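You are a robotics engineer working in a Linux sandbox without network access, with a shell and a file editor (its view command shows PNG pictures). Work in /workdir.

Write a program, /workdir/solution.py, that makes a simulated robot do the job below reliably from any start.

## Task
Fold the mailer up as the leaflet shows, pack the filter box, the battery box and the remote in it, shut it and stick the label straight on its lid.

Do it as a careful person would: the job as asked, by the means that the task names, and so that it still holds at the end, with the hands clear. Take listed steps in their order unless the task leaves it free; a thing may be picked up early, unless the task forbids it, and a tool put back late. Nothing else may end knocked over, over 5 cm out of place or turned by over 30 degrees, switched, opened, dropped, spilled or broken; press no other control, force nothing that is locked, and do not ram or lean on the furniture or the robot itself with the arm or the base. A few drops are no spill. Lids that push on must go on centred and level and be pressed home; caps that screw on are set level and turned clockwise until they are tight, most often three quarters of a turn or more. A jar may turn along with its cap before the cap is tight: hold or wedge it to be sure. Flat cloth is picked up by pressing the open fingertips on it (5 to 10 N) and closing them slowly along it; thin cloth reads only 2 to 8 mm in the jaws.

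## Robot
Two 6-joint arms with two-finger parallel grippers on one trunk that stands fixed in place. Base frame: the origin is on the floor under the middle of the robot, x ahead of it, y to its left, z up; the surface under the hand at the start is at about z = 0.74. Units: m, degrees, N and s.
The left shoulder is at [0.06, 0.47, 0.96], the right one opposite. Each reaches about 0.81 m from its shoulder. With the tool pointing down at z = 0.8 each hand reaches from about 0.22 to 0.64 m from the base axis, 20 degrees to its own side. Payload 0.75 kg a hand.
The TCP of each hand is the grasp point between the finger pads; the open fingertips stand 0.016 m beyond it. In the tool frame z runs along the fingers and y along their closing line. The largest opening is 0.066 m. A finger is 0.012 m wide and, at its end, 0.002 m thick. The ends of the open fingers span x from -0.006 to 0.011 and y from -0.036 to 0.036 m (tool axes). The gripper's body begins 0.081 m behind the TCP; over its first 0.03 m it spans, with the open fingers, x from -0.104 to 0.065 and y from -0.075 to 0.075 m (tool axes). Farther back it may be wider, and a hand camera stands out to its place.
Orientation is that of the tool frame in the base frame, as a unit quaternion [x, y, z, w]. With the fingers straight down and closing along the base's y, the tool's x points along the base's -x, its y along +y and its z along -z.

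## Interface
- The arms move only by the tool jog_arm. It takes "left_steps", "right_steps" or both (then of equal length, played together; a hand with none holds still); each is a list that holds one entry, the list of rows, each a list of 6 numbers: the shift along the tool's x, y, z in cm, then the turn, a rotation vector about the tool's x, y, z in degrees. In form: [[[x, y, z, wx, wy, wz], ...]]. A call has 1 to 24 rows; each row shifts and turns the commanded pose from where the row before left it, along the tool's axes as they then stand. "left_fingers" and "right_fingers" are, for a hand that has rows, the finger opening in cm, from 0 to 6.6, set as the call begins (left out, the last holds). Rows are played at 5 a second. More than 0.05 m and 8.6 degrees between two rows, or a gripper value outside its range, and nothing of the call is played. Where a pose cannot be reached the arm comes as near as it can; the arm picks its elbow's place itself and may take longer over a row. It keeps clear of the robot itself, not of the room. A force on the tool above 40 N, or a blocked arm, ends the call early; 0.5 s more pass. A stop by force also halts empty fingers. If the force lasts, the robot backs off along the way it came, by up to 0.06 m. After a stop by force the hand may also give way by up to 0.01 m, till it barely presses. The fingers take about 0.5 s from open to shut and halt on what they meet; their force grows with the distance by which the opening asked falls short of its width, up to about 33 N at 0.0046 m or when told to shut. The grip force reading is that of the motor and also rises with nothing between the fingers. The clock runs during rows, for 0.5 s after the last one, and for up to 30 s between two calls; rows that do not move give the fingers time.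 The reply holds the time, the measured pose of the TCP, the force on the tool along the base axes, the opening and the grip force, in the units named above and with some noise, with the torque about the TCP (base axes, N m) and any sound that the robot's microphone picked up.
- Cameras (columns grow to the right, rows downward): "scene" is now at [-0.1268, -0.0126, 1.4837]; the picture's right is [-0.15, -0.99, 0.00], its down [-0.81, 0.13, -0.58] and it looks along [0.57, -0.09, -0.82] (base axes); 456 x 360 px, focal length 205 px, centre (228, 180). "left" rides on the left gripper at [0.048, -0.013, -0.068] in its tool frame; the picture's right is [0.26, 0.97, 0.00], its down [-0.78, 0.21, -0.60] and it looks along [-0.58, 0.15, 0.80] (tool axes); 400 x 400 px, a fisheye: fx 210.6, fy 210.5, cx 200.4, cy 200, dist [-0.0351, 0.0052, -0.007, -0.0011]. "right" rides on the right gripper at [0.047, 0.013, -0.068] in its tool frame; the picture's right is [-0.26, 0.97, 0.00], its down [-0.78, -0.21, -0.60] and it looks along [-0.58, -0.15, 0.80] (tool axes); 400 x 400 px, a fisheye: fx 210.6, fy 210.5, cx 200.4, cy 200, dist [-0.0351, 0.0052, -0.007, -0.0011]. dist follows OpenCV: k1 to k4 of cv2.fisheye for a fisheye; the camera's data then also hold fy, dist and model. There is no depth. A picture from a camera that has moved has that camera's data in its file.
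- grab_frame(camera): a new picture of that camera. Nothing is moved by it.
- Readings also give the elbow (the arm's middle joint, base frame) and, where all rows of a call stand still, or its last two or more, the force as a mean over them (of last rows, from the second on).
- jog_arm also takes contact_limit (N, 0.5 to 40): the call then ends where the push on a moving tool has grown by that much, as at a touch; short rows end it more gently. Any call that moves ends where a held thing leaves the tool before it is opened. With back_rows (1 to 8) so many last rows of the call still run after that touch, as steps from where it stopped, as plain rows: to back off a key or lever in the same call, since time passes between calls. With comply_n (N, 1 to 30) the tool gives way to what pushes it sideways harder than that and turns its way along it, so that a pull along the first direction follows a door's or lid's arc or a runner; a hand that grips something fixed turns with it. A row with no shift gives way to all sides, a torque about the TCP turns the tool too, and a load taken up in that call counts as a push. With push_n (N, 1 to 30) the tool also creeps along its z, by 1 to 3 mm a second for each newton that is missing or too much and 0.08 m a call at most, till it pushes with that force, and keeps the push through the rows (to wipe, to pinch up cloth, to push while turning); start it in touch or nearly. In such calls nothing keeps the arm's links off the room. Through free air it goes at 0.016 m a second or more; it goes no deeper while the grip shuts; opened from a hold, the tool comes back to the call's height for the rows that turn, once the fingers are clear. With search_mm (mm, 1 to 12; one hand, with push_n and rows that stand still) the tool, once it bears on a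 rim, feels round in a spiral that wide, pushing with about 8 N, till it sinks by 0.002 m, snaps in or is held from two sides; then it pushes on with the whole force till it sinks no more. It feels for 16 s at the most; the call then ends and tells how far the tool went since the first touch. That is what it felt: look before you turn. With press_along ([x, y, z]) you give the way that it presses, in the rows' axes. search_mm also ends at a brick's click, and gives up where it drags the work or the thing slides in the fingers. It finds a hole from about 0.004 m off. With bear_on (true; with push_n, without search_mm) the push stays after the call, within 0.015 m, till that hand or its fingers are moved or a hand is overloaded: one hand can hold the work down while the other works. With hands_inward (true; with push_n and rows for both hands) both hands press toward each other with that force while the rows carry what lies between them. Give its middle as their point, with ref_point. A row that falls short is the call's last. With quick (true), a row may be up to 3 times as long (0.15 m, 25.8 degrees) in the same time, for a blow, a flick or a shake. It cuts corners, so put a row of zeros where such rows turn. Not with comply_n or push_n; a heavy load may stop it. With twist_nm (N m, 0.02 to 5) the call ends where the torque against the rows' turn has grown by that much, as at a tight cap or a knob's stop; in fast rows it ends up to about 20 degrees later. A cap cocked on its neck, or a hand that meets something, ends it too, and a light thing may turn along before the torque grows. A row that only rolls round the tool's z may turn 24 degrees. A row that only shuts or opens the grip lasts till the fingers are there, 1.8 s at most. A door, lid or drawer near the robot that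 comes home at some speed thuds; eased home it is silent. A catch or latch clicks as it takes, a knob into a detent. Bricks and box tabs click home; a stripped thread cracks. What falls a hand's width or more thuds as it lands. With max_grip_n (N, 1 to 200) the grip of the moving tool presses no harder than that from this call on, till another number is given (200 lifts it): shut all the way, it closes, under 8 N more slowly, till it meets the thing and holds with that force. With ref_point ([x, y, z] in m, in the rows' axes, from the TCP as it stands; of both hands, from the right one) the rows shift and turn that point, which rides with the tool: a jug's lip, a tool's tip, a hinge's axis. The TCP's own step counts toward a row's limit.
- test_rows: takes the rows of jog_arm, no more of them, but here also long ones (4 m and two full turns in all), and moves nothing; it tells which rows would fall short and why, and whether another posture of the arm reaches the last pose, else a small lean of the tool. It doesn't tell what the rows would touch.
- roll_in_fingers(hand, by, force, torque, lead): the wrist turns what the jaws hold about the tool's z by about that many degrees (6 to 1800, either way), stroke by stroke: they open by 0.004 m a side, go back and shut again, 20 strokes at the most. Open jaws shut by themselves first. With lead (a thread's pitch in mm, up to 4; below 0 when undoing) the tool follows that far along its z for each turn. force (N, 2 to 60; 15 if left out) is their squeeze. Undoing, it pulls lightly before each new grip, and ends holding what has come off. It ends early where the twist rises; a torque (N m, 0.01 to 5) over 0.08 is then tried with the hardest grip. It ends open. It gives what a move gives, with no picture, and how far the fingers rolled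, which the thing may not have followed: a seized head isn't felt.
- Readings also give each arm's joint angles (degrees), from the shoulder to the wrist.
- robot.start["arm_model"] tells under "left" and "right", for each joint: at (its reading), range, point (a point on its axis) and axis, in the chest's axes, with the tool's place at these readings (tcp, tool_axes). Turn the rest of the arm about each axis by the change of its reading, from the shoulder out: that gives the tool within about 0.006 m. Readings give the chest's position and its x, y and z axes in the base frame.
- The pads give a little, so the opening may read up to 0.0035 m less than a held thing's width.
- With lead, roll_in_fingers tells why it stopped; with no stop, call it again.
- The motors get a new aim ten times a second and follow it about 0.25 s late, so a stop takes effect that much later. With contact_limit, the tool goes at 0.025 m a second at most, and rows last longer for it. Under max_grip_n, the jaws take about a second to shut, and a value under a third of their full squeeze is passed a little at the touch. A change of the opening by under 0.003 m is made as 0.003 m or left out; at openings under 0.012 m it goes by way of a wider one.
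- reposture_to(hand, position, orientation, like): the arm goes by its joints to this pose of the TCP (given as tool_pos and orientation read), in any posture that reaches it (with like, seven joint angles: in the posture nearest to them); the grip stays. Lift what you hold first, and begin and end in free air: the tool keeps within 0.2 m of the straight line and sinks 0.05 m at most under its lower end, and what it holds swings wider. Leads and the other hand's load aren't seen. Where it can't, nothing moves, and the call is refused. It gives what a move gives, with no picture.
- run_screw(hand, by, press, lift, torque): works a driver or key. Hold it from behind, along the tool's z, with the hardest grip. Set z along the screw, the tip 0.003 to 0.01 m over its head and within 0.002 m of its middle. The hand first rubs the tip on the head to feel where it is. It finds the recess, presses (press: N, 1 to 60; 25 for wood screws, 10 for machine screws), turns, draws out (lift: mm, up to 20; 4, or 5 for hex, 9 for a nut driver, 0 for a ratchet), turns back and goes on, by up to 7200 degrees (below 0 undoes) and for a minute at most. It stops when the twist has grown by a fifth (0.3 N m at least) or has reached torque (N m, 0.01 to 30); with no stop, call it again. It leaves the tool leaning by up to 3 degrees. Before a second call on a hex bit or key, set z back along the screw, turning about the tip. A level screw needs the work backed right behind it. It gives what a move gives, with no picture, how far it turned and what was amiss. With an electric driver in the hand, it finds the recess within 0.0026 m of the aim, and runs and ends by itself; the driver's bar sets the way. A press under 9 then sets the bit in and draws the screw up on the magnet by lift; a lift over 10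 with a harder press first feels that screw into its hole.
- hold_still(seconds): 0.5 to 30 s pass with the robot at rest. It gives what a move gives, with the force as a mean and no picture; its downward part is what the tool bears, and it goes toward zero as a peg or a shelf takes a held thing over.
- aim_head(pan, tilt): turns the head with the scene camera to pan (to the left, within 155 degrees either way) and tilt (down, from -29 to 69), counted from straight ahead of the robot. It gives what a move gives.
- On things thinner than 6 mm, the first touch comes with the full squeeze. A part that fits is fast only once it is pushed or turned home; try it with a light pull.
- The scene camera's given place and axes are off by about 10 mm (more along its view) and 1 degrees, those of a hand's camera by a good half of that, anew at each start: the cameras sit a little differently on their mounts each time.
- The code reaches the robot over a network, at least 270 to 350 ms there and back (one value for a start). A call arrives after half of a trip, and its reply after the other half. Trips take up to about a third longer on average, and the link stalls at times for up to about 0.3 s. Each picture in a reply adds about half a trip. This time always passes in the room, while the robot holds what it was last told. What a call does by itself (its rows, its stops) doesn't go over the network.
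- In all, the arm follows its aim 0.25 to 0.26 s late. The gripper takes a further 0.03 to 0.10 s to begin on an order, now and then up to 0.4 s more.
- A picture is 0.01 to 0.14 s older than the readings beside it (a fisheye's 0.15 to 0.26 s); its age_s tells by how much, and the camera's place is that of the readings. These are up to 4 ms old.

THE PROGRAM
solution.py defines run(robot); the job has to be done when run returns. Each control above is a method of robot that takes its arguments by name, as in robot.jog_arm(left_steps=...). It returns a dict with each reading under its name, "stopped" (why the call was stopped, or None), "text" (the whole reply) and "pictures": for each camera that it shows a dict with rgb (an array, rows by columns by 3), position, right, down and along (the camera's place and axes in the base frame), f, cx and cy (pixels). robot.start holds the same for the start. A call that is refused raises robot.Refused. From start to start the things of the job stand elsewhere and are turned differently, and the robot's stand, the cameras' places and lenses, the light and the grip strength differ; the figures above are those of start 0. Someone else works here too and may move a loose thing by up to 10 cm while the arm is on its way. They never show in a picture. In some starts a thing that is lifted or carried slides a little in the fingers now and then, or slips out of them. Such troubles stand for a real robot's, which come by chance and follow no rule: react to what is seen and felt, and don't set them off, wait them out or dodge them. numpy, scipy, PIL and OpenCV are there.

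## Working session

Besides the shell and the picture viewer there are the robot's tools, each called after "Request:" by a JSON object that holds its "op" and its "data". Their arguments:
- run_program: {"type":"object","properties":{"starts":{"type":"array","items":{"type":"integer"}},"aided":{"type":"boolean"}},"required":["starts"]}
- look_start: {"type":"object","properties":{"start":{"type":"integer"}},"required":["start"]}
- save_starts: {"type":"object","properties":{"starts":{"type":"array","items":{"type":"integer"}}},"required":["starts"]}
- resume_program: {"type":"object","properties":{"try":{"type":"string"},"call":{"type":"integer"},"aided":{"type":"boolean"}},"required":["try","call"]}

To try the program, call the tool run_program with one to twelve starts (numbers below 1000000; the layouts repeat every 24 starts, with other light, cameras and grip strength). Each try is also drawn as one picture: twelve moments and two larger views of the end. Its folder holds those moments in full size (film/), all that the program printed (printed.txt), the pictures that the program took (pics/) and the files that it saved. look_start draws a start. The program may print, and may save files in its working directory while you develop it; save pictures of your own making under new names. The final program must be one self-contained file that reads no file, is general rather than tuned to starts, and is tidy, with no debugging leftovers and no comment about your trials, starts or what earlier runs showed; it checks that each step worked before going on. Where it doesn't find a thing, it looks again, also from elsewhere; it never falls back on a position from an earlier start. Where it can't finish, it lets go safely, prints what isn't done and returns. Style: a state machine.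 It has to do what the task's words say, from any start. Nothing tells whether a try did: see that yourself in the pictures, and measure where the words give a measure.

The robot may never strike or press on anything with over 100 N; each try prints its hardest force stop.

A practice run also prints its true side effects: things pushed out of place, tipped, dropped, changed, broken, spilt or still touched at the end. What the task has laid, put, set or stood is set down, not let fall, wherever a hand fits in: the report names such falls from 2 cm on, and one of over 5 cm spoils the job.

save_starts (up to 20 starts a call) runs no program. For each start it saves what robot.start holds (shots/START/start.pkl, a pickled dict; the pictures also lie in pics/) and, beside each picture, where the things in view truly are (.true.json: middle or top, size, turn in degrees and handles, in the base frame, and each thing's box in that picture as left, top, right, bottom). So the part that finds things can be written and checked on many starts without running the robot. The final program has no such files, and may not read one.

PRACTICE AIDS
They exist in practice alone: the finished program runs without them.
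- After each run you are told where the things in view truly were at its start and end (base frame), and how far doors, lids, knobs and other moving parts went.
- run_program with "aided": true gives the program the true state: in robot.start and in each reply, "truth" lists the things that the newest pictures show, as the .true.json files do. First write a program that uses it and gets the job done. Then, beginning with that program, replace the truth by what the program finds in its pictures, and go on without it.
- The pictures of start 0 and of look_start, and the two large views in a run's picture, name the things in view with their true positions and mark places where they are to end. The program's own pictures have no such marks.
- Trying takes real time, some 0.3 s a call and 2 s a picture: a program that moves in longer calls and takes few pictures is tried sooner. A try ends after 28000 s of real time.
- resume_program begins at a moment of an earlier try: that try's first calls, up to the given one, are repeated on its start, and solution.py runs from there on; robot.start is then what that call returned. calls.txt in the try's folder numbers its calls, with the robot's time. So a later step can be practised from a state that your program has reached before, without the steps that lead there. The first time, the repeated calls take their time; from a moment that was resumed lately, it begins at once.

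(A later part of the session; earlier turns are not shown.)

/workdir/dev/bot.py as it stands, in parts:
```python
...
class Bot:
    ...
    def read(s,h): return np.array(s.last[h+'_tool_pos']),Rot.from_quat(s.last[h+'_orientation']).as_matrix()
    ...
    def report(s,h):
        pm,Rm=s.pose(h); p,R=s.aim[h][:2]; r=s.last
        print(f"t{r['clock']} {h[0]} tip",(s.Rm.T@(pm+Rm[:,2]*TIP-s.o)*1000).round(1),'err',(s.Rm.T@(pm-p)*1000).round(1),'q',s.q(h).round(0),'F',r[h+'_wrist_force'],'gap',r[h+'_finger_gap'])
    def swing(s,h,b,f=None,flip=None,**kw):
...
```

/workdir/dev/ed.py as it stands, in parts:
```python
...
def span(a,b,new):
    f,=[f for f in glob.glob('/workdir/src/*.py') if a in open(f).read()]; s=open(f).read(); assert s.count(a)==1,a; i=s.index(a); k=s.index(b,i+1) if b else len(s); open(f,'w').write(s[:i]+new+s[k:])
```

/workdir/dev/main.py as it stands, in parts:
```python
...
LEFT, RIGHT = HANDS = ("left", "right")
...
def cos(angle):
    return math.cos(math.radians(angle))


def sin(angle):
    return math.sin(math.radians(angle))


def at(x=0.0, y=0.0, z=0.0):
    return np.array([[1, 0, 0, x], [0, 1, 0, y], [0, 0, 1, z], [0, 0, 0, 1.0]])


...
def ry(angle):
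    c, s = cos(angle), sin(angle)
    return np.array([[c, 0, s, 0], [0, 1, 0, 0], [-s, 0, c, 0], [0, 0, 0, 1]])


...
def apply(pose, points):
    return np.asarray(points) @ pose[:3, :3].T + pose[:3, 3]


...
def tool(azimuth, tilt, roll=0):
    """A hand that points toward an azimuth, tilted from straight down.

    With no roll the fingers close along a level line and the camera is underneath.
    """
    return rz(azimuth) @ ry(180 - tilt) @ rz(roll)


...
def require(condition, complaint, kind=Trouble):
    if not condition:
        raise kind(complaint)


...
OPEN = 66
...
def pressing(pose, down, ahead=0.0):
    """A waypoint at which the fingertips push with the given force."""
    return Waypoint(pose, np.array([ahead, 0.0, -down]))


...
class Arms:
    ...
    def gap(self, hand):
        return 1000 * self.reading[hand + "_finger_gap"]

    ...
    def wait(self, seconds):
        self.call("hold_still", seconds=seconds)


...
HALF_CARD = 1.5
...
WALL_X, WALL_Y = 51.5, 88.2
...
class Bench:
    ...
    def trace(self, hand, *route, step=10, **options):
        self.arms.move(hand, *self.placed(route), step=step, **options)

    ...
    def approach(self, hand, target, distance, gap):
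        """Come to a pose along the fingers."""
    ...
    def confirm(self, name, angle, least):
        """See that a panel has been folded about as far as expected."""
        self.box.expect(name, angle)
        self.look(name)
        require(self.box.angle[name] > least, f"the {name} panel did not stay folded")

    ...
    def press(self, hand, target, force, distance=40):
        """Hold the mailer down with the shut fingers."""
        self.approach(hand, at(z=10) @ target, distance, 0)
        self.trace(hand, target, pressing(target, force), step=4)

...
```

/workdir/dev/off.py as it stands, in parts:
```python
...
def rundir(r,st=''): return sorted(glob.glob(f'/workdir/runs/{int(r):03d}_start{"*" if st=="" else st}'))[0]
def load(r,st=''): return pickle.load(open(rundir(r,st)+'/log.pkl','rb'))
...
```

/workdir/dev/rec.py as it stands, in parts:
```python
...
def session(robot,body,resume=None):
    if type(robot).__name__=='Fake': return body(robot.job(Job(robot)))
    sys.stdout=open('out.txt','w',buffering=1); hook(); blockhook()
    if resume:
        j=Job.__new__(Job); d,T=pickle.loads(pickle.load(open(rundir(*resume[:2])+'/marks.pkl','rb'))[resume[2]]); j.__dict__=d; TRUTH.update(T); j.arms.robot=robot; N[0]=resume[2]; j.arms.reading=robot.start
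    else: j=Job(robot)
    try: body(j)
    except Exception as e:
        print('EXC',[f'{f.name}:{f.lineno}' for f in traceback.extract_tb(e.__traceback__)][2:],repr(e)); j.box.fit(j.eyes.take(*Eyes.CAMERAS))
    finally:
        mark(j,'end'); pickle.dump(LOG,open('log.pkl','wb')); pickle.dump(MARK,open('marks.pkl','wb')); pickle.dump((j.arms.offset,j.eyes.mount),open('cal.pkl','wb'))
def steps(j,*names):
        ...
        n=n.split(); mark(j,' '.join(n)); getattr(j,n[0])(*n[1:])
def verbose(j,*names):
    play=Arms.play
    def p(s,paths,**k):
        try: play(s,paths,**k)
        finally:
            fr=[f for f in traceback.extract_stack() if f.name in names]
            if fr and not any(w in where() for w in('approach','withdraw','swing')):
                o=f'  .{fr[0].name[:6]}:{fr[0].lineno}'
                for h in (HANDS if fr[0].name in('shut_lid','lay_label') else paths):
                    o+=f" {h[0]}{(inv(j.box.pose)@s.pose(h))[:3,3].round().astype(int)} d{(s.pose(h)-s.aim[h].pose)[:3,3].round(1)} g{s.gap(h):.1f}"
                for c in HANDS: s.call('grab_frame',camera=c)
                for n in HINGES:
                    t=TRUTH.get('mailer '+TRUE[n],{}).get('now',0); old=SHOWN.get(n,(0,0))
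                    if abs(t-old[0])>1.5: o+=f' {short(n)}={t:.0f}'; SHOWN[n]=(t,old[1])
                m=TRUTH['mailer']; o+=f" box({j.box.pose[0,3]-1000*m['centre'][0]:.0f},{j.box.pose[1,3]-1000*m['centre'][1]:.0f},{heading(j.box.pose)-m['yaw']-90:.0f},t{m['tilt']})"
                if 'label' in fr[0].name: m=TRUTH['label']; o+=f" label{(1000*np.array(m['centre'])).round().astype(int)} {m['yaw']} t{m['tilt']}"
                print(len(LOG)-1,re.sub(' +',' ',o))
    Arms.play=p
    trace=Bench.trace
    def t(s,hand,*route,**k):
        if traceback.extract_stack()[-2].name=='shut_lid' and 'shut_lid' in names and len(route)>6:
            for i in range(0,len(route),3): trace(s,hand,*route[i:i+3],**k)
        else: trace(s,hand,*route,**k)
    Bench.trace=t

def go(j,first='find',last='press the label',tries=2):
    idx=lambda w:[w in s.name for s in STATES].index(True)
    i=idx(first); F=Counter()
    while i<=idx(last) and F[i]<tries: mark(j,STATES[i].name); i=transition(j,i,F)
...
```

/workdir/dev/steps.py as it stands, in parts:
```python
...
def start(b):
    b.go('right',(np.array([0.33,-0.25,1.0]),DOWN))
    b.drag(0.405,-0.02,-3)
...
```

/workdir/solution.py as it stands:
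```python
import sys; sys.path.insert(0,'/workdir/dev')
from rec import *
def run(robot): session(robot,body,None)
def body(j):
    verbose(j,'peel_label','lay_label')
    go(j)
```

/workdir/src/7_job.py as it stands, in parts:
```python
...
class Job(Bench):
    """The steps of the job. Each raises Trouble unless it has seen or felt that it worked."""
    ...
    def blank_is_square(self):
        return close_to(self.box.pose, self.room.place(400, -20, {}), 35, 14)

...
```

```bash
cd /workdir; for s in 2 10 18; do echo "## $s"; sed -n '/== fold the tuck/,$p' runs/067_start$s/out.txt | cut -c1-200; done
```

```text
## 2
== fold the tuck flap call 477 t996
170 fold_tuck/hold/approach (365,49,-1) a90 e(6,2,-1)
   left gap 1.7
173 fold_tuck/hold (366,49,-1) a93 e(7,1,-1)
176 fold_tuck/slide (363,0,15) a96 e(6,1,-0)
179 fold_tuck/sweep/approach (362,0,15) a93 e(5,2,-0)
   gaps 2.0 34.2 d [ 1 -1  0] [3 0 6]
182 fold_tuck/confirm (368,-1,16) a96 e(6,1,-0) tuck=59[66]
== fold the wings call 512 t1064
185 fold_wings/sweep/approach (367,-1,16) a96 e(5,1,-0)
   gaps 1.7 14.2 d [ 1 -1 -1] [-2 -1 -3]
188 fold_wings/sweep/approach (364,-2,14) a95 e(5,1,-1) tilt1 rw=158
   gaps 13.9 13.9 d [0 1 0] [-2 -1  1]
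191 fold_wings/confirm (352,-23,35) a96 e(5,1,-0) tuck=59 lw=1[87] rw=102
194 fold_wings/confirm (352,-23,35) a96 e(5,1,-0)
== shut the lid call 548 t1130
197 shut_lid/press/approach (352,-23,35) a96 e(5,1,-0)
200 shut_lid/approach (353,-23,35) a97 e(6,0,-0)
   gaps 0.0 36.5 d [0 1 0] [ 1 -1 -1]
203 shut_lid/confirm (359,-32,34) a91 e(6,-0,0) lid=91 tuck=89[95] lt=85[80] li=95[99] lw=-68[95] rw=101[95]
== peel the label off call 578 t1203
205 peel_label/find/search label q1.88 e[7 0 0] -0 tilt0 moved[ 0 -3  0  0  0  4]
206 peel_label label q0.96 e[5 1 0] -0 tilt0 moved[-1  1  0  0  0  0]
208  .peel_l:1632 r[-136 -225 77] d[-1.1 -1.6 -0.8] g30.2 front=89 back=91 box(6,-0,0,t0) label[ 390 -322 820] -76.0 t0
210  .peel_l:1633 r[-136 -225 79] d[-1.4 -1.5 -2.1] g0.0 box(6,-0,0,t0) label[ 393 -322 827] -76.0 t4
212  .peel_l:1635 r[-135 -231 122] d[ 0.1 -1.7 -1.5] g0.0 box(6,-0,0,t0) label[ 398 -320 851] -69.0 t45
214  .peel_l:1636 r[-106 -236 189] d[-0.9 -1. -2.7] g0.0 box(6,-0,0,t0) label[ 409 -317 917] -79.0 t72
== lay the label on the lid call 597 t1239
216  .lay_la:1648 l[155 166 188] d[ 2.8 0.4 -0.3] g65.5 r[ -1 21 122] d[ 0.3 -1.1 -2.1] g0.0 box(6,-0,0,t0) label[365 -37 850] -61.0 t50
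219 lay_label (358,-32,34) a83 e(5,-0,-0)
219 lay_label (358,-32,34) a84 e(5,-0,-0)
219 lay_label label q0.54 e[7 2 0] 3 tilt50 moved[ 1  1  0  5 -1 -2]
221  .lay_la:1656 l[ 63 68 136] d[ 1.2 -0.3 0.7] g65.5 r[-19 19 66] d[-0.9 -2.2 -2.7] g0.0 box(5,-0,-0,t0) label[362 -44 812] -56.0 t3
223  .lay_la:1658 l[22 20 91] d[-0.5 0.5 0.4] g0.0 r[-18 19 66] d[-0.7 -1.5 -2.7] g0.0 box(5,-1,-0,t0) label[362 -44 812] -56.0 t2
225  .lay_la:1659 l[21 20 68] d[-1.3 0.2 2.5] g0.0 r[-18 19 64] d[-0.8 -1.4 -4.1] g0.0 box(5,-1,-0,t0) label[361 -44 811] -56.0 t3
227  .lay_la:1660 l[21 20 68] d[-1.5 0.2 2.5] g0.0 r[-15 19 68] d[-0.3 -1.5 -2.4] g8.1 box(5,-1,-0,t0) label[365 -44 814] -56.0 t3
229  .lay_la:1662 l[21 20 68] d[-1.4 0.2 2.5] g0.0 r[-42 16 71] d[ 4. -1.5 0.6] g8.1 box(5,-1,-0,t0) label[358 -44 804] -56.0 t3
231  .lay_la:1663 l[21 20 68] d[-1.4 0.2 2.5] g0.0 r[-45 -1 138] d[-0.7 -1.4 -2.8] g8.1 box(5,-1,-0,t0) label[358 -44 804] -56.0 t3
233  .lay_la:1666 l[25 19 95] d[ 2.4 1.2 -0.6] g0.0 r[ -95 -197 186] d[-0.1 -1.6 -2.8] g65.8 box(5,-1,-0,t0) label[359 -44 804] -56.0 t3
== press the label on call 630 t1291
236 press_label (370,-47,33) a77 e(6,1,0)
236 press_label (370,-47,33) a77 e(6,1,0)
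236 press_label label q2.56 e[6 1 1] 0 tilt3 moved[ -1 -23   0   0   0  -1]
Trying to press the label on: the label does not lie straight.
239  (370,-48,33) a77 e(6,0,0)
239  (370,-48,33) a77 e(6,0,0)
== press the label on call 657 t1356
242 press_label (370,-48,33) a76 e(6,-0,0) lw=-63[95]
242 press_label (370,-48,33) a76 e(6,-0,0)
242 press_label label q2.53 e[6 0 1] -1 tilt3 moved[-2 -5 -1  0  0  0]
== end call 676 t1415
## 10
== fold the tuck flap call 536 t1116
189 fold_tuck/hold/approach (365,51,-2) a99 e(4,3,0)
   left gap 2.1
192 fold_tuck/hold (365,51,-2) a99 e(3,3,0)
195 fold_tuck/slide (364,0,14) a99 e(4,2,-1)
198 fold_tuck/sweep/approach (363,0,14) a96 e(2,3,0)
   gaps 2.1 33.9 d [ 2  0 -4] [5 0 8]
201 fold_tuck/confirm (370,-0,16) a99 e(4,3,-0) tuck=57[40]
Trying to fold the tuck flap: the tuck panel did not stay folded.
204  (369,-2,16) a98 e(3,1,0) tuck=57
== fold the tuck flap call 580 t1201
207 fold_tuck/hold/approach (370,-1,16) a99 e(4,2,0)
   left gap 2.1
210 fold_tuck/hold (371,-0,16) a99 e(3,3,-0)
213 fold_tuck/sweep/approach (370,1,16) a99 e(3,4,0)
   gaps 2.1 33.9 d [ 0  1 -3] [1 2 6]
216 fold_tuck/confirm (372,1,17) a99 e(4,3,-0) tuck=61[66]
== fold the wings call 610 t1264
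219 fold_wings/sweep/approach (370,-0,17) a99 e(3,2,-0)
   gaps 2.1 14.4 d [ 0  1 -3] [ 1  0 -1]
222 fold_wings/sweep/approach (368,-0,16) a99 e(2,3,-0) tilt1 rw=156
   gaps 14.4 14.4 d [-1  0 -4] [0 0 3]
225 fold_wings/confirm (356,-23,36) a97 e(3,2,0) tuck=60 lw=1[91] rw=101
228 fold_wings/confirm (356,-23,37) a97 e(3,2,1)
== shut the lid call 646 t1331
231 shut_lid/press/approach (356,-23,36) a99 e(3,2,0)
234 shut_lid/approach (354,-22,36) a99 e(1,3,0) lt=94[78] li=85[99]
   gaps 0.0 35.4 d [ 1 -1 -1] [ 0 -3 -1]
237 shut_lid/confirm (361,-31,36) a95 e(3,1,-0) lid=90 tuck=90[95] lw=-72[95]
== peel the label off call 676 t1407
239 peel_label/find/search label q1.89 e[5 2 0] -0 tilt0 moved[-1  1  0  0  0 -2]
240 peel_label label q0.97 e[4 3 0] -0 tilt0 moved[-1  0  0  0  0  0]
242  .peel_l:1632 r[-135 -228 78] d[-1.2 -0.1 -0.5] g30.3 box(3,1,-0,t0) label[ 375 -331 820] -122.0 t0
244  .peel_l:1633 r[-135 -225 81] d[-2.9 2.3 -0.6] g0.0 box(3,1,-0,t0) label[ 375 -334 826] -122.0 t0
246  .peel_l:1635 r[-139 -235 123] d[ 0.4 -2.6 -0.8] g0.0 box(3,1,-0,t0) label[ 381 -338 849] -114.0 t42
248  .peel_l:1636 r[-123 -259 192] d[ 0.9 -1.6 -0.2] g0.0 box(3,1,-0,t0) label[ 395 -346 916] -125.0 t72
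== lay the label on the lid call 695 t1441
250  .lay_la:1648 l[157 164 183] d[ 1.9 1.6 -5. ] g65.7 r[ -2 19 123] d[ 0.7 -2.7 -0.6] g0.0 box(3,1,-0,t0) label[373 -39 849] -59.0 t51
253 lay_label (360,-31,36) a87 e(2,1,-0)
253 lay_label (360,-31,36) a87 e(2,1,-0)
253 lay_label label q0.61 e[4 5 1] 4 tilt51 moved[ 4 -1  0  4  0 -1]
255  .lay_la:1656 l[ 63 69 133] d[ 0.5 -0.2 -2.5] g65.7 r[-21 21 68] d[-0.5 -2.6 0.2] g0.0 box(2,1,-0,t0) label[365 -46 813] -55.0 t1
257  .lay_la:1658 l[23 21 86] d[-0.3 1.9 -4. ] g0.0 r[-21 21 68] d[-0.5 -2.1 0. ] g0.0 box(3,0,-0,t0) label[365 -45 813] -55.0 t1
259  .lay_la:1659 l[22 18 68] d[ 0.4 -1.2 2.5] g0.0 r[-21 21 67] d[-0.5 -2.2 -1.6] g0.0 box(3,0,1,t0) label[365 -46 811] -55.0 t3
261  .lay_la:1660 l[22 18 68] d[ 0.5 -1.4 2.4] g0.0 r[-18 21 69] d[-0.4 -2.7 -1.5] g8.1 box(3,0,1,t0) label[366 -46 812] -55.0 t3
263  .lay_la:1662 l[22 18 68] d[ 0.5 -1.4 2.4] g0.0 r[-46 18 71] d[ 3.5 -2.8 0.5] g8.1 box(3,0,1,t0) label[362 -46 804] -55.0 t3
265  .lay_la:1663 l[22 18 68] d[ 0.5 -1.4 2.4] g0.0 r[-47 0 140] d[ 1.1 -2.3 -0.3] g8.1 box(3,0,1,t0) label[362 -46 804] -55.0 t3
267  .lay_la:1666 l[24 20 90] d[ 0.9 1.6 -5.7] g0.0 r[-102 -194 189] d[ 0.9 -2.4 0.3] g65.4 box(3,0,1,t0) label[363 -45 804] -55.0 t3
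== press the label on call 728 t1495
270 press_label (370,-48,35) a79 e(3,1,-0)
270 press_label (370,-48,35) a79 e(3,1,-0)
270 press_label label q2.63 e[4 2 2] 0 tilt3 moved[ -5 -23   0   0   0  -1]
Trying to press the label on: the label does not lie straight.
273  (370,-47,35) a79 e(3,2,-0)
273  (370,-47,35) a79 e(3,2,-0)
== press the label on call 755 t1562
276 press_label (379,-64,34) a78 e(12,-15,-1) lid=92[83]
276 press_label (379,-64,34) a78 e(12,-15,-1)
276 press_label label q2.50 e[4 2 2] 0 tilt3 moved[ -5 -24   0   0   0  -2]
Trying to press the label on: the label does not lie straight.
279  (379,-64,34) a78 e(12,-15,-1)
279  (379,-64,34) a78 e(12,-15,-1)
== end call 783 t1634
## 18
== fold the tuck flap call 531 t1110
194 fold_tuck/hold/approach (362,31,-1) a99 e(-9,1,0)
   left gap 1.9
197 fold_tuck/hold (364,32,-1) a99 e(-7,1,-1)
200 fold_tuck/slide (365,0,15) a99 e(-8,1,-0)
203 fold_tuck/sweep/approach (364,0,14) a98 e(-9,1,-1)
   gaps 1.9 34.3 d [-1  1 -5] [2 1 5]
206 fold_tuck/confirm (368,-1,16) a99 e(-8,1,-0) tuck=60[65]
== fold the wings call 566 t1180
209 fold_wings/sweep/approach (368,-1,16) a99 e(-8,1,-0) front=90[86]
   gaps 1.9 13.1 d [ 0  1 -5] [-1  0 -3]
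212 fold_wings/sweep/approach (363,-2,14) a99 e(-10,1,-1) tilt1 rw=157
   gaps 13.6 12.8 d [ 0  2 -5] [-2  0  1]
215 fold_wings/confirm (351,-25,33) a98 e(-9,-1,-1) tuck=60 lw=1[74] rw=102
Trying to fold the wings: the left wing panel did not stay folded.
218  (350,-25,33) a99 e(-10,-1,-1) lw=1
== fold the wings call 608 t1260
221 fold_wings/hold/approach (351,-23,33) a99 e(-9,1,-1)
   left gap 1.9
224 fold_wings/hold (352,-23,33) a99 e(-9,1,-1)
227 fold_wings/slide (365,0,14) a99 e(-7,1,-1)
230 fold_wings/sweep/approach (366,-1,15) a99 e(-7,1,-0)
   gaps 1.9 12.4 d [ 0 -1 -3] [-1 -1 -4]
233 fold_wings/sweep/approach (360,-2,13) a99 e(-10,1,-0) tilt1 rw=158
   gaps 14.3 12.8 d [-1  0 -1] [-2  0  2]
236 fold_wings/confirm (348,-22,32) a98 e(-9,-0,-0) lw=1[89] rw=102
239 fold_wings/confirm (348,-23,32) a98 e(-9,-1,-0) front=90
== shut the lid call 661 t1353
242 shut_lid/press/approach (347,-22,32) a98 e(-10,-0,-0)
245 shut_lid/approach (346,-21,32) a100 e(-11,1,-0)
   gaps 0.0 36.6 d [-2  1 -2] [ 0  2 -2]
248 shut_lid/confirm (360,-42,32) a97 e(-9,-0,0) lid=90 tuck=90[95] lw=-46[95] rw=100[95]
== peel the label off call 691 t1427
250 peel_label/find/search label q1.66 e[-10   1   0] -1 tilt0 moved[ 2  3  0  0  0 -4]
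251 peel_label label q0.89 e[-10   2   0] -0 tilt0 moved[1 0 0 0 0 0]
253  .peel_l:1632 r[-238 -245 81] d[-2.9 -0.7 2.2] g30.3 back=91 box(-9,-0,0,t0) label[ 317 -408 820] -83.0 t0
255  .peel_l:1633 r[-239 -244 83] d[-3.6 -0.5 1.9] g0.0 box(-9,-0,0,t0) label[ 319 -408 826] -84.0 t0
257  .peel_l:1635 r[-236 -252 123] d[ 0.2 -0.4 -0.1] g0.0 box(-9,-0,0,t0) label[ 329 -405 846] -75.0 t35
259  .peel_l:1636 r[-206 -259 194] d[1. 1.3 2. ] g0.0 box(-9,-0,0,t0) label[ 345 -406 911] -85.0 t72
== lay the label on the lid call 710 t1464
261  .lay_la:1648 l[154 184 186] d[ 2. 0.8 -1.8] g65.6 r[ -1 22 125] d[-0.6 -0.2 0.9] g0.0 box(-9,-0,0,t0) label[387 -47 848] -61.0 t50
264 lay_label (360,-44,33) a81 e(-9,-2,1)
264 lay_label (360,-44,33) a81 e(-9,-2,1)
264 lay_label label q0.70 e[-9  2  1] 4 tilt50 moved[ 8 -2  0  5  0  1]
266  .lay_la:1656 l[ 63 68 134] d[ 0.5 -0.7 -2.1] g65.6 r[-21 27 73] d[-0.1 2.4 4.5] g0.0 box(-9,-2,1,t0) label[376 -52 814] -57.0 t1
268  .lay_la:1658 l[22 21 88] d[-0.9 1.7 -1.9] g0.0 r[-21 27 73] d[0.1 2.8 4.5] g0.0 box(-9,-3,1,t0) label[377 -52 814] -57.0 t1
270  .lay_la:1659 l[21 19 68] d[-0.3 -0.7 2.5] g0.0 r[-21 27 72] d[0.1 2.7 3.6] g0.0 lw=-53 box(-9,-3,1,t0) label[377 -52 812] -57.0 t1
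272  .lay_la:1660 l[21 19 68] d[-0.4 -0.7 2.3] g0.0 r[-21 26 70] d[-2.6 0.4 -0.8] g8.2 box(-9,-3,1,t0) label[375 -52 810] -57.0 t2
274  .lay_la:1662 l[21 19 67] d[-0.4 -0.8 2.2] g0.0 r[-43 25 72] d[6.3 3.5 0.8] g8.0 lw=-56 box(-9,-3,1,t0) label[374 -52 805] -57.0 t2
276  .lay_la:1663 l[21 18 67] d[-0.4 -0.9 2.2] g0.0 r[-43 4 142] d[6.8 3.5 0.9] g8.0 box(-9,-3,1,t0) label[374 -52 805] -57.0 t2
278  .lay_la:1666 l[23 20 92] d[ 0.8 1.3 -2.8] g0.0 r[ -83 -198 189] d[5.5 3.5 0.3] g66.0 lw=-47 box(-9,-3,1,t0) label[374 -52 806] -57.0 t1
== press the label on call 743 t1517
281 press_label (363,-47,32) a82 e(-6,-6,0)
281 press_label (363,-47,32) a82 e(-6,-6,0)
281 press_label label q2.69 e[-9  0  0] 0 tilt1 moved[-1 -6  0  0  0  1]
== end call 761 t1571
```

```bash
cd /workdir; for s in 6 12 14; do echo "## $s"; awk '/== roll the/{p=1} /== fold the right back|== pick up the filter/{p=0} p' runs/067_start$s/out.txt | cut -c1-150; done; grep -h -B3 "slipped away" runs/067_start*/out.txt | grep gap
```

```text
## 6
== roll the left wall in call 265 t605
101 roll_side/hold/approach (364,-61,-1) a96 e(5,-4,-0) front=86 lo=51 lt=42[49]
   right gap 2.0
104 roll_side/hold (364,-63,-1) a98 e(5,-4,-1) back=88 lid=3[-0]
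107 roll_side/slide (364,10,0) a99 e(6,-4,-1)
110 roll_side/approach (364,10,0) a99 e(5,-5,-1)
   left gap 21.2
Trying to roll the left wall in: the left inner wall slipped away.
113  (358,13,-2) a98 e(5,-4,-1) back=87[82] lfe=88[97] lt=56[45] li=40[51]
== roll the left wall in call 309 t688
116 roll_side/hold/approach (359,13,-1) a98 e(6,-4,-0)
   right gap 2.0
119 roll_side/hold (359,12,-1) a98 e(5,-4,-0) back=89
122 roll_side/approach (358,12,-2) a98 e(5,-4,-1)
   left gap 8.4
   left gap 8.7
   ! roll_side heard: click
125 roll_side (360,9,-2) a99 e(5,-5,-1) tilt1 lfe=90 lbe=90 lo=90 lt=81 li=99
== roll the right wall in call 415 t879
155 roll_side/approach (366,25,0) a99 e(7,-2,-1) tilt1 rt=54[48]
   right gap 22.3
Trying to roll the right wall in: the right inner wall slipped away.
158  (364,23,1) a98 e(6,-5,-0) rfe=90[99] rbe=89[100] ro=51 rt=57[47] ri=42[54]
== roll the right wall in call 442 t934
161 roll_side/hold/approach (364,25,1) a98 e(6,-3,-0)
   left gap 2.0
164 roll_side/hold (366,25,-0) a98 e(6,-2,-1)
167 roll_side/approach (366,24,-0) a99 e(6,-3,-1)
   right gap 8.4
   ! roll_side/fingers heard: click
   right gap 8.7
170 roll_side (370,26,1) a98 e(6,-2,-1) rfe=90 rbe=90 ro=90 rt=80 ri=99
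## 12
== roll the left wall in call 232 t537
89 roll_side/hold/approach (361,-11,-1) a98 e(-7,3,0) front=85 lo=50 lt=42[52]
   right gap 1.9
92 roll_side/hold (360,-11,-1) a99 e(-7,3,0) back=90
95 roll_side/slide (362,9,0) a99 e(-8,2,0)
98 roll_side/approach (362,10,0) a99 e(-8,2,0)
   left gap 19.1
Trying to roll the left wall in: the left inner wall slipped away.
101  (356,11,-1) a99 e(-7,2,-0) back=86[82] lfe=89[101] lbe=89[98] lt=55[51] li=44[52]
== roll the left wall in call 276 t621
104 roll_side/hold/approach (356,11,-1) a99 e(-7,2,-0)
   right gap 1.9
107 roll_side/hold (353,12,-1) a99 e(-8,3,-0) back=90
110 roll_side/slide (364,9,0) a99 e(-7,3,0)
113 roll_side/approach (364,9,0) a99 e(-8,2,0)
   ! roll_side stopped in row 2 (left hand): the held thing left the tool; the commanded pose is now the measured one
   left gap 8.3
   left gap 8.7
   ! roll_side heard: click
116 roll_side (368,9,0) a99 e(-8,2,0) tilt1 front=88 lfe=90 lbe=90 lo=90 lt=80 li=99
== roll the right wall in call 390 t828
146 roll_side/slide (367,50,1) a99 e(-8,4,1)
149 roll_side/approach (367,50,0) a98 e(-7,4,0) rt=54
   right gap 19.3
Trying to roll the right wall in: the right inner wall slipped away.
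152  (364,47,-1) a99 e(-8,3,0) rfe=89[100] rbe=89[100] rt=57[51] ri=44[52]
== roll the right wall in call 421 t891
155 roll_side/hold/approach (364,48,-1) a98 e(-8,4,-0)
   left gap 1.9
158 roll_side/hold (365,48,-2) a97 e(-8,4,-1)
161 roll_side/approach (366,46,-1) a98 e(-8,3,-0)
   ! roll_side stopped in row 2 (right hand): the held thing left the tool; the commanded pose is now the measured one
   ! roll_side stopped in row 2 (right hand): the held thing left the tool; the commanded pose is now the measured one
   right gap 8.3
   right gap 8.5
   right gap 8.5
164 roll_side/hold/approach (369,45,-1) a98 e(-7,3,1) tilt1 rfe=90 rbe=90 ro=90 rt=70[80] ri=110[99]
   left gap 1.9
167 roll_side/hold (374,49,-4) a95 e(-3,7,-2) tilt1
   right gap 8.5
   right gap 9.2
170 roll_side/hold/approach (377,52,-5) a99 e(-6,5,-1) tilt2 rt=77[80] ri=104[99]
   left gap 1.9
173 roll_side/hold (378,50,-5) a99 e(-6,4,0) tilt2
   right gap 9.0
   ! roll_side heard: click
176 roll_side (382,52,-3) a97 e(-7,5,-0) tilt1 lt=87[80] li=92[99] rt=80 ri=99
## 14
== roll the left wall in call 264 t612
101 roll_side/hold/approach (365,-13,-2) a92 e(3,2,-0) front=86 lo=50 lt=41[49]
   right gap 1.9
104 roll_side/hold (365,-13,-3) a94 e(3,2,0) back=90
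107 roll_side/slide (361,10,0) a94 e(3,2,0)
110 roll_side/approach (361,10,0) a94 e(2,1,0)
   left gap 18.1
Trying to roll the left wall in: the left inner wall slipped away.
113  (358,11,-1) a95 e(3,2,-0) back=87[82] lfe=89[99] lbe=89[98] lt=56[47] li=46[54]
== roll the left wall in call 308 t694
116 roll_side/hold/approach (358,11,-1) a95 e(3,2,-0)
   right gap 1.9
119 roll_side/hold (357,11,-2) a95 e(2,1,0) back=90
122 roll_side/approach (357,11,-2) a94 e(3,2,0)
   ! roll_side stopped in row 2 (left hand): the held thing left the tool; the commanded pose is now the measured one
   ! roll_side heard: click
   left gap 8.3
125 roll_side (357,12,-1) a93 e(3,1,-0) front=88 lfe=90 lbe=90 lo=90 lt=82 li=97
== roll the right wall in call 414 t885
155 roll_side/slide (362,49,0) a91 e(3,2,0)
158 roll_side/approach (362,49,-0) a91 e(3,2,-0) rt=54[49]
   right gap 22.1
Trying to roll the right wall in: the right inner wall slipped away.
161  (360,46,-1) a93 e(3,2,1) rfe=89[99] rbe=89[100] ro=52 rt=58[49] ri=37[50]
== roll the right wall in call 445 t948
164 roll_side/hold/approach (362,48,-2) a93 e(5,4,-0)
   left gap 1.9
167 roll_side/hold (362,46,-2) a91 e(3,2,0)
170 roll_side/approach (363,46,-2) a93 e(3,2,-0)
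   right gap 20.6
Trying to roll the right wall in: the right inner wall slipped away.
173  (362,45,-3) a95 e(3,2,0) ri=43[53]
== end call 484 t1026
   right gap 21.1
   right gap 20.4
   left gap 19.1
   right gap 19.3
   left gap 18.1
   right gap 22.1
   right gap 20.6
   left gap 20.5
   left gap 21.2
   right gap 22.3
```

```bash
cd /workdir; for d in runs/06[567]_start*; do echo -n "$d: "; awk '/== roll the/{p=1; printf "\n   %s:", $4} /== fold the right back|== pick up the filter|== end/{p=0} p&&/ gap /{printf " %s%s", substr($1,1,1),$3} p&&/click/{printf " CLICK"} p&&/Trying/{printf " FAIL"} p&&/40 N/{printf " 40N"}' $d/out.txt; echo; done; cat dev/off.py
```

```text
runs/065_start0: 
   left: CLICK
runs/065_start18: 
   left: CLICK
   right: FAIL
   right: FAIL
runs/065_start5: 
   left: CLICK
runs/065_start8: 
   left: CLICK
   right: CLICK
runs/066_start0: 
   left: r1.8 l8.1 l8.7 CLICK l8.7
   right: r8.4 CLICK r8.7 r8.4
runs/066_start12: 
   left: r1.9 l8.9 l8.5 CLICK l8.7
   right: r8.5 r8.7 CLICK 40N FAIL 40N
   right: l1.9 r8.3 r8.7 r8.5 r8.9 l1.9 r8.9 r8.4 r9.0 l2.2 r9.2 r8.4 r9.2 l1.9 r8.9 r8.5 CLICK FAIL
runs/066_start13: 
runs/066_start18: 
   left: r1.9 l8.2 l8.7 CLICK l8.8
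   right: r8.3 r8.3 CLICK 40N FAIL 40N
   right: l1.9 r8.2 r8.8 r8.3 r8.8 l1.9 r8.8 r8.3 r8.8 l2.0 r9.2 r8.3 r8.8 l1.9 r8.8 r8.7 CLICK FAIL
runs/066_start2: 
runs/066_start5: 
   left: r1.9 l8.1 l8.9 CLICK l8.9
   right: r8.1 r8.5 CLICK r8.5
runs/066_start7: 
   left: r1.8 l8.1 l8.8 CLICK l8.6
   right: r8.3 r8.6 CLICK r8.3
runs/066_start8: 
   left: r1.9 l8.1 l8.6 CLICK l8.9
   right: FAIL
   right: l1.9 FAIL
runs/067_start0: 
runs/067_start1: 
   left: r2.0 l8.6 l8.6 CLICK
   right: r21.1 FAIL
   right: l2.0 r8.6 r8.6 CLICK
runs/067_start10: 
   left: r2.1 l8.4 l8.7 CLICK
   right: r20.4 FAIL
   right: l2.1 r8.4 CLICK r9.0
runs/067_start12: 
   left: r1.9 l19.1 FAIL
   left: r1.9 l8.3 l8.7 CLICK
   right: r19.3 FAIL
   right: l1.9 r8.3 r8.5 r8.5 l1.9 r8.5 r9.2 l1.9 r9.0 CLICK
runs/067_start13: 
   left: r1.8 l8.5 CLICK l8.6
   right: CLICK r8.2
runs/067_start14: 
   left: r1.9 l18.1 FAIL
   left: r1.9 CLICK l8.3
   right: r22.1 FAIL
   right: l1.9 r20.6 FAIL
runs/067_start17: 
   left: r1.9 l20.5 FAIL
   left: r1.9 l8.3 l8.8 CLICK
   right: r8.6 r8.6 CLICK
runs/067_start18: 
   left: r1.9 l8.5 l8.8 CLICK
   right: r8.2 CLICK r8.8
runs/067_start2: 
   left: r1.7 CLICK l8.1
   right: r8.4 r8.4 CLICK
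runs/067_start21: 
   left: r1.8 CLICK l8.3
   right: r8.5 CLICK r9.0
runs/067_start6: 
   left: r2.0 l21.2 FAIL
   left: r2.0 l8.4 l8.7 CLICK
   right: r22.3 FAIL
   right: l2.0 r8.4 CLICK r8.7
runs/067_start8: 
"""offline helpers: logs -> views"""
from main import *
import main,pickle,glob,time,json
np.set_printoptions(precision=2,suppress=True,linewidth=200)
TRUE={'front':'front wall','back':'back wall','lid':'lid','tuck':'tuck flap'}
for h in HANDS: TRUE.update({f'{h} {a}':f'{h} {b}' for a,b in [('front ear','front ear'),('back ear','back ear'),('outer','outer wall'),('top','wall top'),('inner','inner wall'),('wing','lid wing')]})
def short(n): return ''.join(w[0] for w in n.split()) if ' ' in n else n
def rundir(r,st=''): return sorted(glob.glob(f'/workdir/runs/{int(r):03d}_start{"*" if st=="" else st}'))[0]
def load(r,st=''): return pickle.load(open(rundir(r,st)+'/log.pkl','rb'))
def bare():
    a=Arms.__new__(Arms); a.offset={h:np.zeros(6) for h in HANDS}; return Eyes(a)
def view(eyes,p): eyes.arms.reading=p['state']; return eyes.locate(View(p['cam'],p,eyes.arms))
def starttruth(s):
    T={}
    for c in ['scene','left','right']:
        for t in json.load(open(f'/workdir/shots/{s}/pics/000_{c}.true.json'))['things']: T[t['name']]=t
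    return T
def startviews(s):
    S=pickle.load(open(f'/workdir/shots/{s}/start.pkl','rb')); e=bare()
    return e,[view(e,dict(S['pictures'][c],cam=c,state=S)) for c in Eyes.CAMERAS]
def draw(v,frames=None,tag='',S=500,pts=None):
    im=np.clip(v.rgb[...,::-1],0,255); im=(255*(im/255.)**0.75).astype(np.uint8); o=np.array([0,0]); n=400
    if v.name=='scene':
        n=220; o=np.clip((v.project(np.array([[400,0,760.]]))[0]-n/2).astype(int),0,(456-n,360-n)); im=im[o[1]:o[1]+n,o[0]:o[0]+n]
    k=S/n; im=cv2.resize(im,(S,S),interpolation=cv2.INTER_CUBIC)
    if frames:
        X=RIM.placed(frames,RIM.points,True); c=v.camera[:3,3]; X=X[distance_to_card(frames,c,unit(X-c))>norm(X-c,axis=1)-2]; u=v.project(X)
        for a,ok in zip(u,v.sees(u)): cv2.circle(im,tuple(((a-o+.5)*k).astype(int)),1,(0,0,255) if ok else (0,200,255),-1)
    if pts is not None:
        for a in v.project(pts): cv2.circle(im,tuple(((a-o+.5)*k).astype(int)),1,(255,0,255),-1)
    if v.name!='scene': im=np.ascontiguousarray(im[::-1,::-1])
    cv2.putText(im,tag,(5,18),0,0.55,(0,255,255),2); return im
def sheet(ims,cols):
    ims=list(ims)
    while len(ims)%cols: ims.append(ims[0]*0)
    cv2.imwrite('/workdir/viz/a.png',np.vstack([np.hstack(ims[i:i+cols]) for i in range(0,len(ims),cols)]))
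def groups(r):
    """(tag, views, truth so far) of an old-style log on start 2"""
    e=bare(); e.arms.offset,e.mount=pickle.load(open('/workdir/viz/cal2.pkl','rb')); T={}
    for k,g in itertools.groupby(load(r),lambda p:(p['tag'],p['state']['clock'])):
        g=list(g)
        for p in g: T.update(p['truth'])
        yield k[0],[view(e,p) for p in g],dict(T),e
def truebox(T,base={}):
    b=Box(); m=T['mailer']; b.pose=at(m['centre'][0]*1000+5,m['centre'][1]*1000-1,BASE_Z)@rz(m['yaw']+90)
    for n in HINGES: b.angle[n]=T.get('mailer '+TRUE[n],{}).get('now',base.get(n,0))
    return b
def newviews(r,st,idx):
    L=load(r,st); e=bare(); e.arms.offset,e.mount=pickle.load(open(rundir(r,st)+'/cal.pkl','rb')); return L,e,[view(e,L[i]) for i in idx]
def pics(r,st,idx,S=400,box=False):
    L,e,V=newviews(r,st,idx); out=[]
    for i,v in zip(idx,V):
        B=[p['box'] for p in L[i:i+3] if 'box' in p]; out.append(draw(v,fold(B[0]['pose'],B[0]['angle']) if box and B else None,f'{st}:{i}',S))
    return out
@lru_cache(None)
def hpts(g):
    out=[]
    for H in hand_parts(g):
        V=H.points; E={tuple(sorted((s[i],s[i-1]))) for s in H.simplices for i in range(3)}
        out.append(np.vstack([np.linspace(V[a],V[b],int(norm(V[a]-V[b])/25)+2) for a,b in E]))
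    return np.vstack(out),np.repeat(range(6),[len(o) for o in out])
PN=['f+','f-','rail','cam','brk','wrist']
def hdist(g,Y):
    d=np.array([(Y@H.equations[:,:3].T+H.equations[:,3]).max(1) for H in hand_parts(g)]); i,k=np.unravel_index(d.argmin(),d.shape); return d[i,k],i,k
def hh(A,ga,B,gb): return min(hdist(ga,apply(inv(A)@B,hpts(gb)[0]))[0],hdist(gb,apply(inv(B)@A,hpts(ga)[0]))[0])
```

```bash
cd /workdir; mkdir -p keep; cp -r src keep/src_067
python - <<'E'
import re
p='dev/rec.py'; s=open(p).read()
s=s.replace("""    if resume:
        j=Job.__new__(Job);""","""    if resume:
        if not isinstance(resume[0],int):
            def far(r):
                a=pickle.loads(pickle.load(open(rundir(*r[:2])+'/marks.pkl','rb'))[r[2]])[0]['arms'].reading
                return abs(a['clock']-robot.start['clock'])+sum(1000*norm(np.subtract(a[h+'_tool_pos'],robot.start[h+'_tool_pos'])) for h in HANDS)
            resume=min(resume,key=far)
        ST['resume']=resume
        j=Job.__new__(Job);""")
s=s.replace("""        if traceback.extract_stack()[-2].name=='shut_lid' and 'shut_lid' in names and len(route)>6:
            for i in range(0,len(route),3): trace(s,hand,*route[i:i+3],**k)""","""        if traceback.extract_stack()[-2].name in names and split:
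            n=1 if len(route)<7 else split
            for i in range(0,len(route),n): trace(s,hand,*route[i:i+n],**k)""").replace("def verbose(j,*names):","def verbose(j,*names,split=0):")
s=s.replace("""g{s.gap(h):.1f}\"""","""g{s.gap(h):.1f} F{norm(s.reading[h+'_wrist_force']):.0f}\"""").replace("in('shut_lid','lay_label')","in('shut_lid','lay_label','lift_front_wall')")
open(p,'w').write(s)
E
dev/ed <<'E'
span('''        """Crack the front crease: one fingertip stands''','''        self.confirm("front", 18, 12)''','''        """Crack the front crease: a fingertip bears hard on the cut edge and carries it up."""
        require(self.blank_is_square(), "the blank has been moved", Undone)
        if self.box.angle["front"] > 12:
            return

        def on_edge(angle, depth):
            contact = apply(at(-WALL_X, -30) @ ry(angle), (depth - 62.5, 0, -HALF_CARD))
            return at(*contact) @ tool(0, 6, 90) @ at(y=OPEN / 2)

        self.press(LEFT, at(15, 0, 2.5) @ tool(-90, 48, -90), 18, 60)
        self.approach(RIGHT, at(z=8) @ on_edge(0, -6), 30, OPEN)
        self.trace(RIGHT, on_edge(0, -6), pressing(on_edge(0, -6), 3), pressing(on_edge(0, 2), 3, 2),
                   pressing(on_edge(0, 7), 1, 11), step=2)
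        self.trace(RIGHT, *[pressing(on_edge(angle, min(7 + angle / 4, 12)), 11 * sin(angle), 11 * cos(angle))
                            for angle in range(2, 53, 2)])
        self.arms.wait(2)
        self.trace(RIGHT, on_edge(52, 0), on_edge(52, -25))
''')
E
grep -n -A28 "def lift_front_wall" src/7_job.py; cat dev/ed.py; cat dev/dry2.py
```

```text
81:    def lift_front_wall(self):
82-        """Crack the front crease: a fingertip bears hard on the cut edge and carries it up."""
83-        require(self.blank_is_square(), "the blank has been moved", Undone)
84-        if self.box.angle["front"] > 12:
85-            return
86-
87-        def on_edge(angle, depth):
88-            contact = apply(at(-WALL_X, -30) @ ry(angle), (depth - 62.5, 0, -HALF_CARD))
89-            return at(*contact) @ tool(0, 6, 90) @ at(y=OPEN / 2)
90-
91-        self.press(LEFT, at(15, 0, 2.5) @ tool(-90, 48, -90), 18, 60)
92-        self.approach(RIGHT, at(z=8) @ on_edge(0, -6), 30, OPEN)
93-        self.trace(RIGHT, on_edge(0, -6), pressing(on_edge(0, -6), 3), pressing(on_edge(0, 2), 3, 2),
94-                   pressing(on_edge(0, 7), 1, 11), step=2)
95-        self.trace(RIGHT, *[pressing(on_edge(angle, min(7 + angle / 4, 12)), 11 * sin(angle), 11 * cos(angle))
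96-                            for angle in range(2, 53, 2)])
97-        self.arms.wait(2)
98-        self.trace(RIGHT, on_edge(52, 0), on_edge(52, -25))
99-        self.confirm("front", 18, 12)
100-        for hand in HANDS:
101-            self.withdraw(hand)
102-
103-    def fold_front_wall(self):
104-        """Push the lifted front wall up and far over, so that it springs back to upright."""
105-        require(self.blank_is_square() and self.box.angle["front"] > 8, "the blank has been moved", Undone)
106-        presser = at(15, 45, 2.5) @ tool(-90, 45, -90)
107-
108-        def pushing(angle):
109-            radius, height = (61.5, 16) if angle < 78 else (np.interp(angle, (78, 130), (45.5, 52)), 0)
import glob
def sub(old,new,n=1):
    hits=[f for f in glob.glob('/workdir/src/*.py') if old in open(f).read()]
    assert len(hits)==1 and (n==0 or open(hits[0]).read().count(old)==n),(old[:70],hits)
    s=open(hits[0]).read(); open(hits[0],'w').write(s.replace(old,new))
def span(a,b,new):
    f,=[f for f in glob.glob('/workdir/src/*.py') if a in open(f).read()]; s=open(f).read(); assert s.count(a)==1,a; i=s.index(a); k=s.index(b,i+1) if b else len(s); open(f,'w').write(s[:i]+new+s[k:])
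"""dry run of solution.py over layouts: reach and collisions, perception stubbed"""
import sys; sys.path.insert(0,'/workdir/dev')
from off import *
import rec,runpy,traceback,collections
rec.mark=rec.verbose=lambda *a:None
@lru_cache(None)
def hpts(g):
    out=[]
    for H in hand_parts(g):
        V=H.points; E={tuple(sorted((s[i],s[i-1]))) for s in H.simplices for i in range(3)}
        out.append(np.vstack([np.linspace(V[a],V[b],int(norm(V[a]-V[b])/25)+2) for a,b in E]))
    return np.vstack(out),np.repeat(range(6),[len(o) for o in out])
PN=['f+','f-','rail','cam','brk','wrist']
def hdist(g,Y):
    d=np.array([(Y@H.equations[:,:3].T+H.equations[:,3]).max(1) for H in hand_parts(g)]); i,k=np.unravel_index(d.argmin(),d.shape); return d[i,k],i,k
def tp(t,dz=0): return at(*(1000*np.array(t['centre'])+(0,0,dz)))@rz(t['yaw'])
W=collections.defaultdict(dict)
class Fake:
    Refused=RuntimeError
    def __init__(s,st):
        s.st=st; s.start=pickle.load(open(f'/workdir/shots/{st}/start.pkl','rb')); s.T=T=starttruth(st); s.d=dict(s.start,text='',stopped=None); s.P={}; s.j=None
        s.feeder=tp(T['label'],-38)@at(y=48); s.board=moved_to(tp(T.get('order board') or T['filter box']),np.r_[tp(T.get('order board') or T['filter box'])[:2,3],744])
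    def job(s,j):
        s.j=j; main.Eyes.take=lambda *a:[]; main.Eyes.calibrate=lambda *a:None; Box.fit=Box.scan=lambda *a,**k:None; Box.agreement=lambda *a:1
        def search(b,v): b.pose=moved_to(tp(s.T['mailer'])@rz(90),np.r_[tp(s.T['mailer'])[:2,3],BASE_Z])
        Box.search=search
        def room(r,*a):
            X=grid(MAP_X,MAP_Y,[745]); r.distance=np.minimum(*[(abs(apply(inv(P),X))[:,:2]-h).max(1) for P,h in((s.feeder,(60,59)),(s.board,(70,130)))]).reshape(len(MAP_X),-1).astype(np.float32)+2.5
        Room.__init__=room
        def bs(b,v):
            t=s.T.get(b.name,s.T['filter box']); b.pose=tp(t,b.size[2]/2)@rz(0 if b.name=='filter box' else 90); return True
        def bf(b,v,g,*a,**k): b.pose=g; return 1
        Block.search=bs; Block.fit=bf; main.require=lambda *a:None; Job.check_load=lambda *a:None; main.Eyes.take=lambda *a:[0]
        return j
    def q(s,h): return np.delete(s.d[h+'_joint angles'],2)
    def put(s,h,P):
        s.P[h]=P; q=min(postures(h,P@TCP_TO_TIP),key=lambda q:abs(q-s.q(h)).sum()); s.d[h+'_tool_pos']=list(P[:3,3]/1000); s.d[h+'_joint angles']=list(np.insert(q,2,0))
    def reposture_to(s,hand,position,orientation,like):
        s.d[hand+'_joint angles']=like; s.put(hand,motion(np.r_[1000*np.array(position),np.degrees(Rotation.from_quat(orientation).as_rotvec())])); return dict(s.d)
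    def note(s,k,v,info=''):
        w=W[(s.at,k)]
        if s.st not in w or v<w[s.st][0]: w[s.st]=(round(v),info)
    def jog_arm(s,**k):
        s.at='/'.join(f'{f.name}:{f.lineno}' for f in traceback.extract_stack() if f.filename.endswith('main.py') and f.name not in('run','play','move','move_together','trace','trace_together','swing','call','transition'))
        M=[h for h in HANDS if h+'_steps' in k]; n=len(k[M[0]+'_steps'][0]); b=s.j.box; X=RIM.placed(b.frames(),RIM.points,True); up=np.flatnonzero(X[:,2]>748)
        for i in range(n):
            for h in M:
                if h+'_fingers' in k: s.d[h+'_finger_gap']=k[h+'_fingers']/100 or 0.053*('pick_up' in s.at and 'hold' not in s.at)
                r=np.array(k[h+'_steps'][0][i]); assert norm(r[:3])<5 and norm(r[3:])<8.6,r
                q0=s.q(h); s.put(h,s.P[h]@motion(r*(10,10,10,1,1,1))); q=s.q(h)
                if q[2]<40: s.note(h[0]+'-elbow',q[2]-40)
                if abs(q[4])<10: s.note(h[0]+'-sing',abs(q[4])-10)
                if abs(q-q0).max()>25: s.note(h[0]+'-jump',-abs(q-q0).max())
                if i%2 and i<n-1: continue
                P=s.P[h]@TCP_TO_TIP; g=round(1000*s.d[h+'_finger_gap']); Y,part=hpts(g); Y=apply(P,Y); o=OTHER[h]
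                for name,d in (('table',Y[:,2]-740+99*(part<2)),('plate',np.maximum(Y[:,0]-185,Y[:,2]-833)),('feeder',(abs(apply(inv(s.feeder),Y)+(0,12,0))-(60,71,38)).max(1)),('items',(abs(apply(inv(s.board),Y))-(35,110,21)).max(1)+99*(part<2)*('pick' in s.at))):
                    if d.min()<5: s.note(f'{h[0]}-{name}',d.min(),PN[part[d.argmin()]])
                d,a,c=hdist(round(1000*s.d[o+'_finger_gap']),apply(inv(s.P[o]@TCP_TO_TIP),Y))
                if d<8: s.note('hands',d,f'{h[0]}.{PN[part[c]]}/{PN[a]}')
                if len(up) and CARD:
                    d,a,c=hdist(g,apply(inv(P),X[up]))
                    if d<3: s.note(h[0]+'-card',d,PN[a]+'/'+short(list(PANELS)[RIM.panel[up[c]]]))
        return dict(s.d,text='heard: click' if 'roll_side' in s.at and 'hold' in s.at and 'bring' not in s.at else '')
    def hold_still(s,**k): return dict(s.d)
    aim_head=hold_still
fol=main.follow
def follow2(h,a,g):
    q=fol(h,a,g); d=difference(chain(h,q)[0],g)
    if norm(d[3:])>3: F.at='/'.join(f'{f.name}:{f.lineno}' for f in traceback.extract_stack() if f.filename.endswith('main.py') and f.name not in('run','play','move','move_together','trace','trace_together','swing','call','transition','tcp_commands','joint_commands','<dictcomp>')); F.note(h[0]+'-turned',-norm(d[3:]),str(q.round()))
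    return q
main.follow=follow2
CARD='c' in sys.argv[2:]
for st in eval(sys.argv[1]):
    F=Fake(st)
    try: runpy.run_path('/workdir/solution.py')['run'](F)
    except Exception as e: print(st,[f'{f.name}:{f.lineno}' for f in traceback.extract_tb(e.__traceback__)][4:],repr(e))
for (a,k),w in W.items():
    s=min(w,key=w.get); print(a,k,*w[s],f'@{s}',list(w) if len(w)<6 else f'x{len(w)}')
```

```bash
cd /workdir; dev/mr <<'E'
go(j,'find','fold the front wall')
E
python dev/dry2.py '[0,8,12,21]'
dev/mr "(67,0,60),(67,8,59),(67,6,265)" <<'E'
verbose(j,'lift_front_wall','roll_side',split=4)
if ST['resume'][1]==6: go(j,'roll the left','roll the left',1)
else: go(j,'lift the front','lift the front',1)
E
```

```text
lift_front_wall:1325/press:1169 l-table -5 rail @8 [0, 8, 12, 21]
lift_front_wall:1335/withdraw:1126 l-table -1 rail @8 [0, 8, 12, 21]
fold_front_wall:1347/press:1169 l-table -1 rail @8 [0, 8, 12, 21]
fold_front_wall:1356/withdraw:1126 l-table 2 rail @8 [8]
square_blank:1303 r-sing 0  @12 [12]
```

```bash
cd /workdir; dev/ed <<'E'
sub("at(15, 0, 2.5) @ tool(-90, 48, -90)","at(15, 0, 2.5) @ tool(-90, 45, -90)")
E
```

```text
(no output)
```

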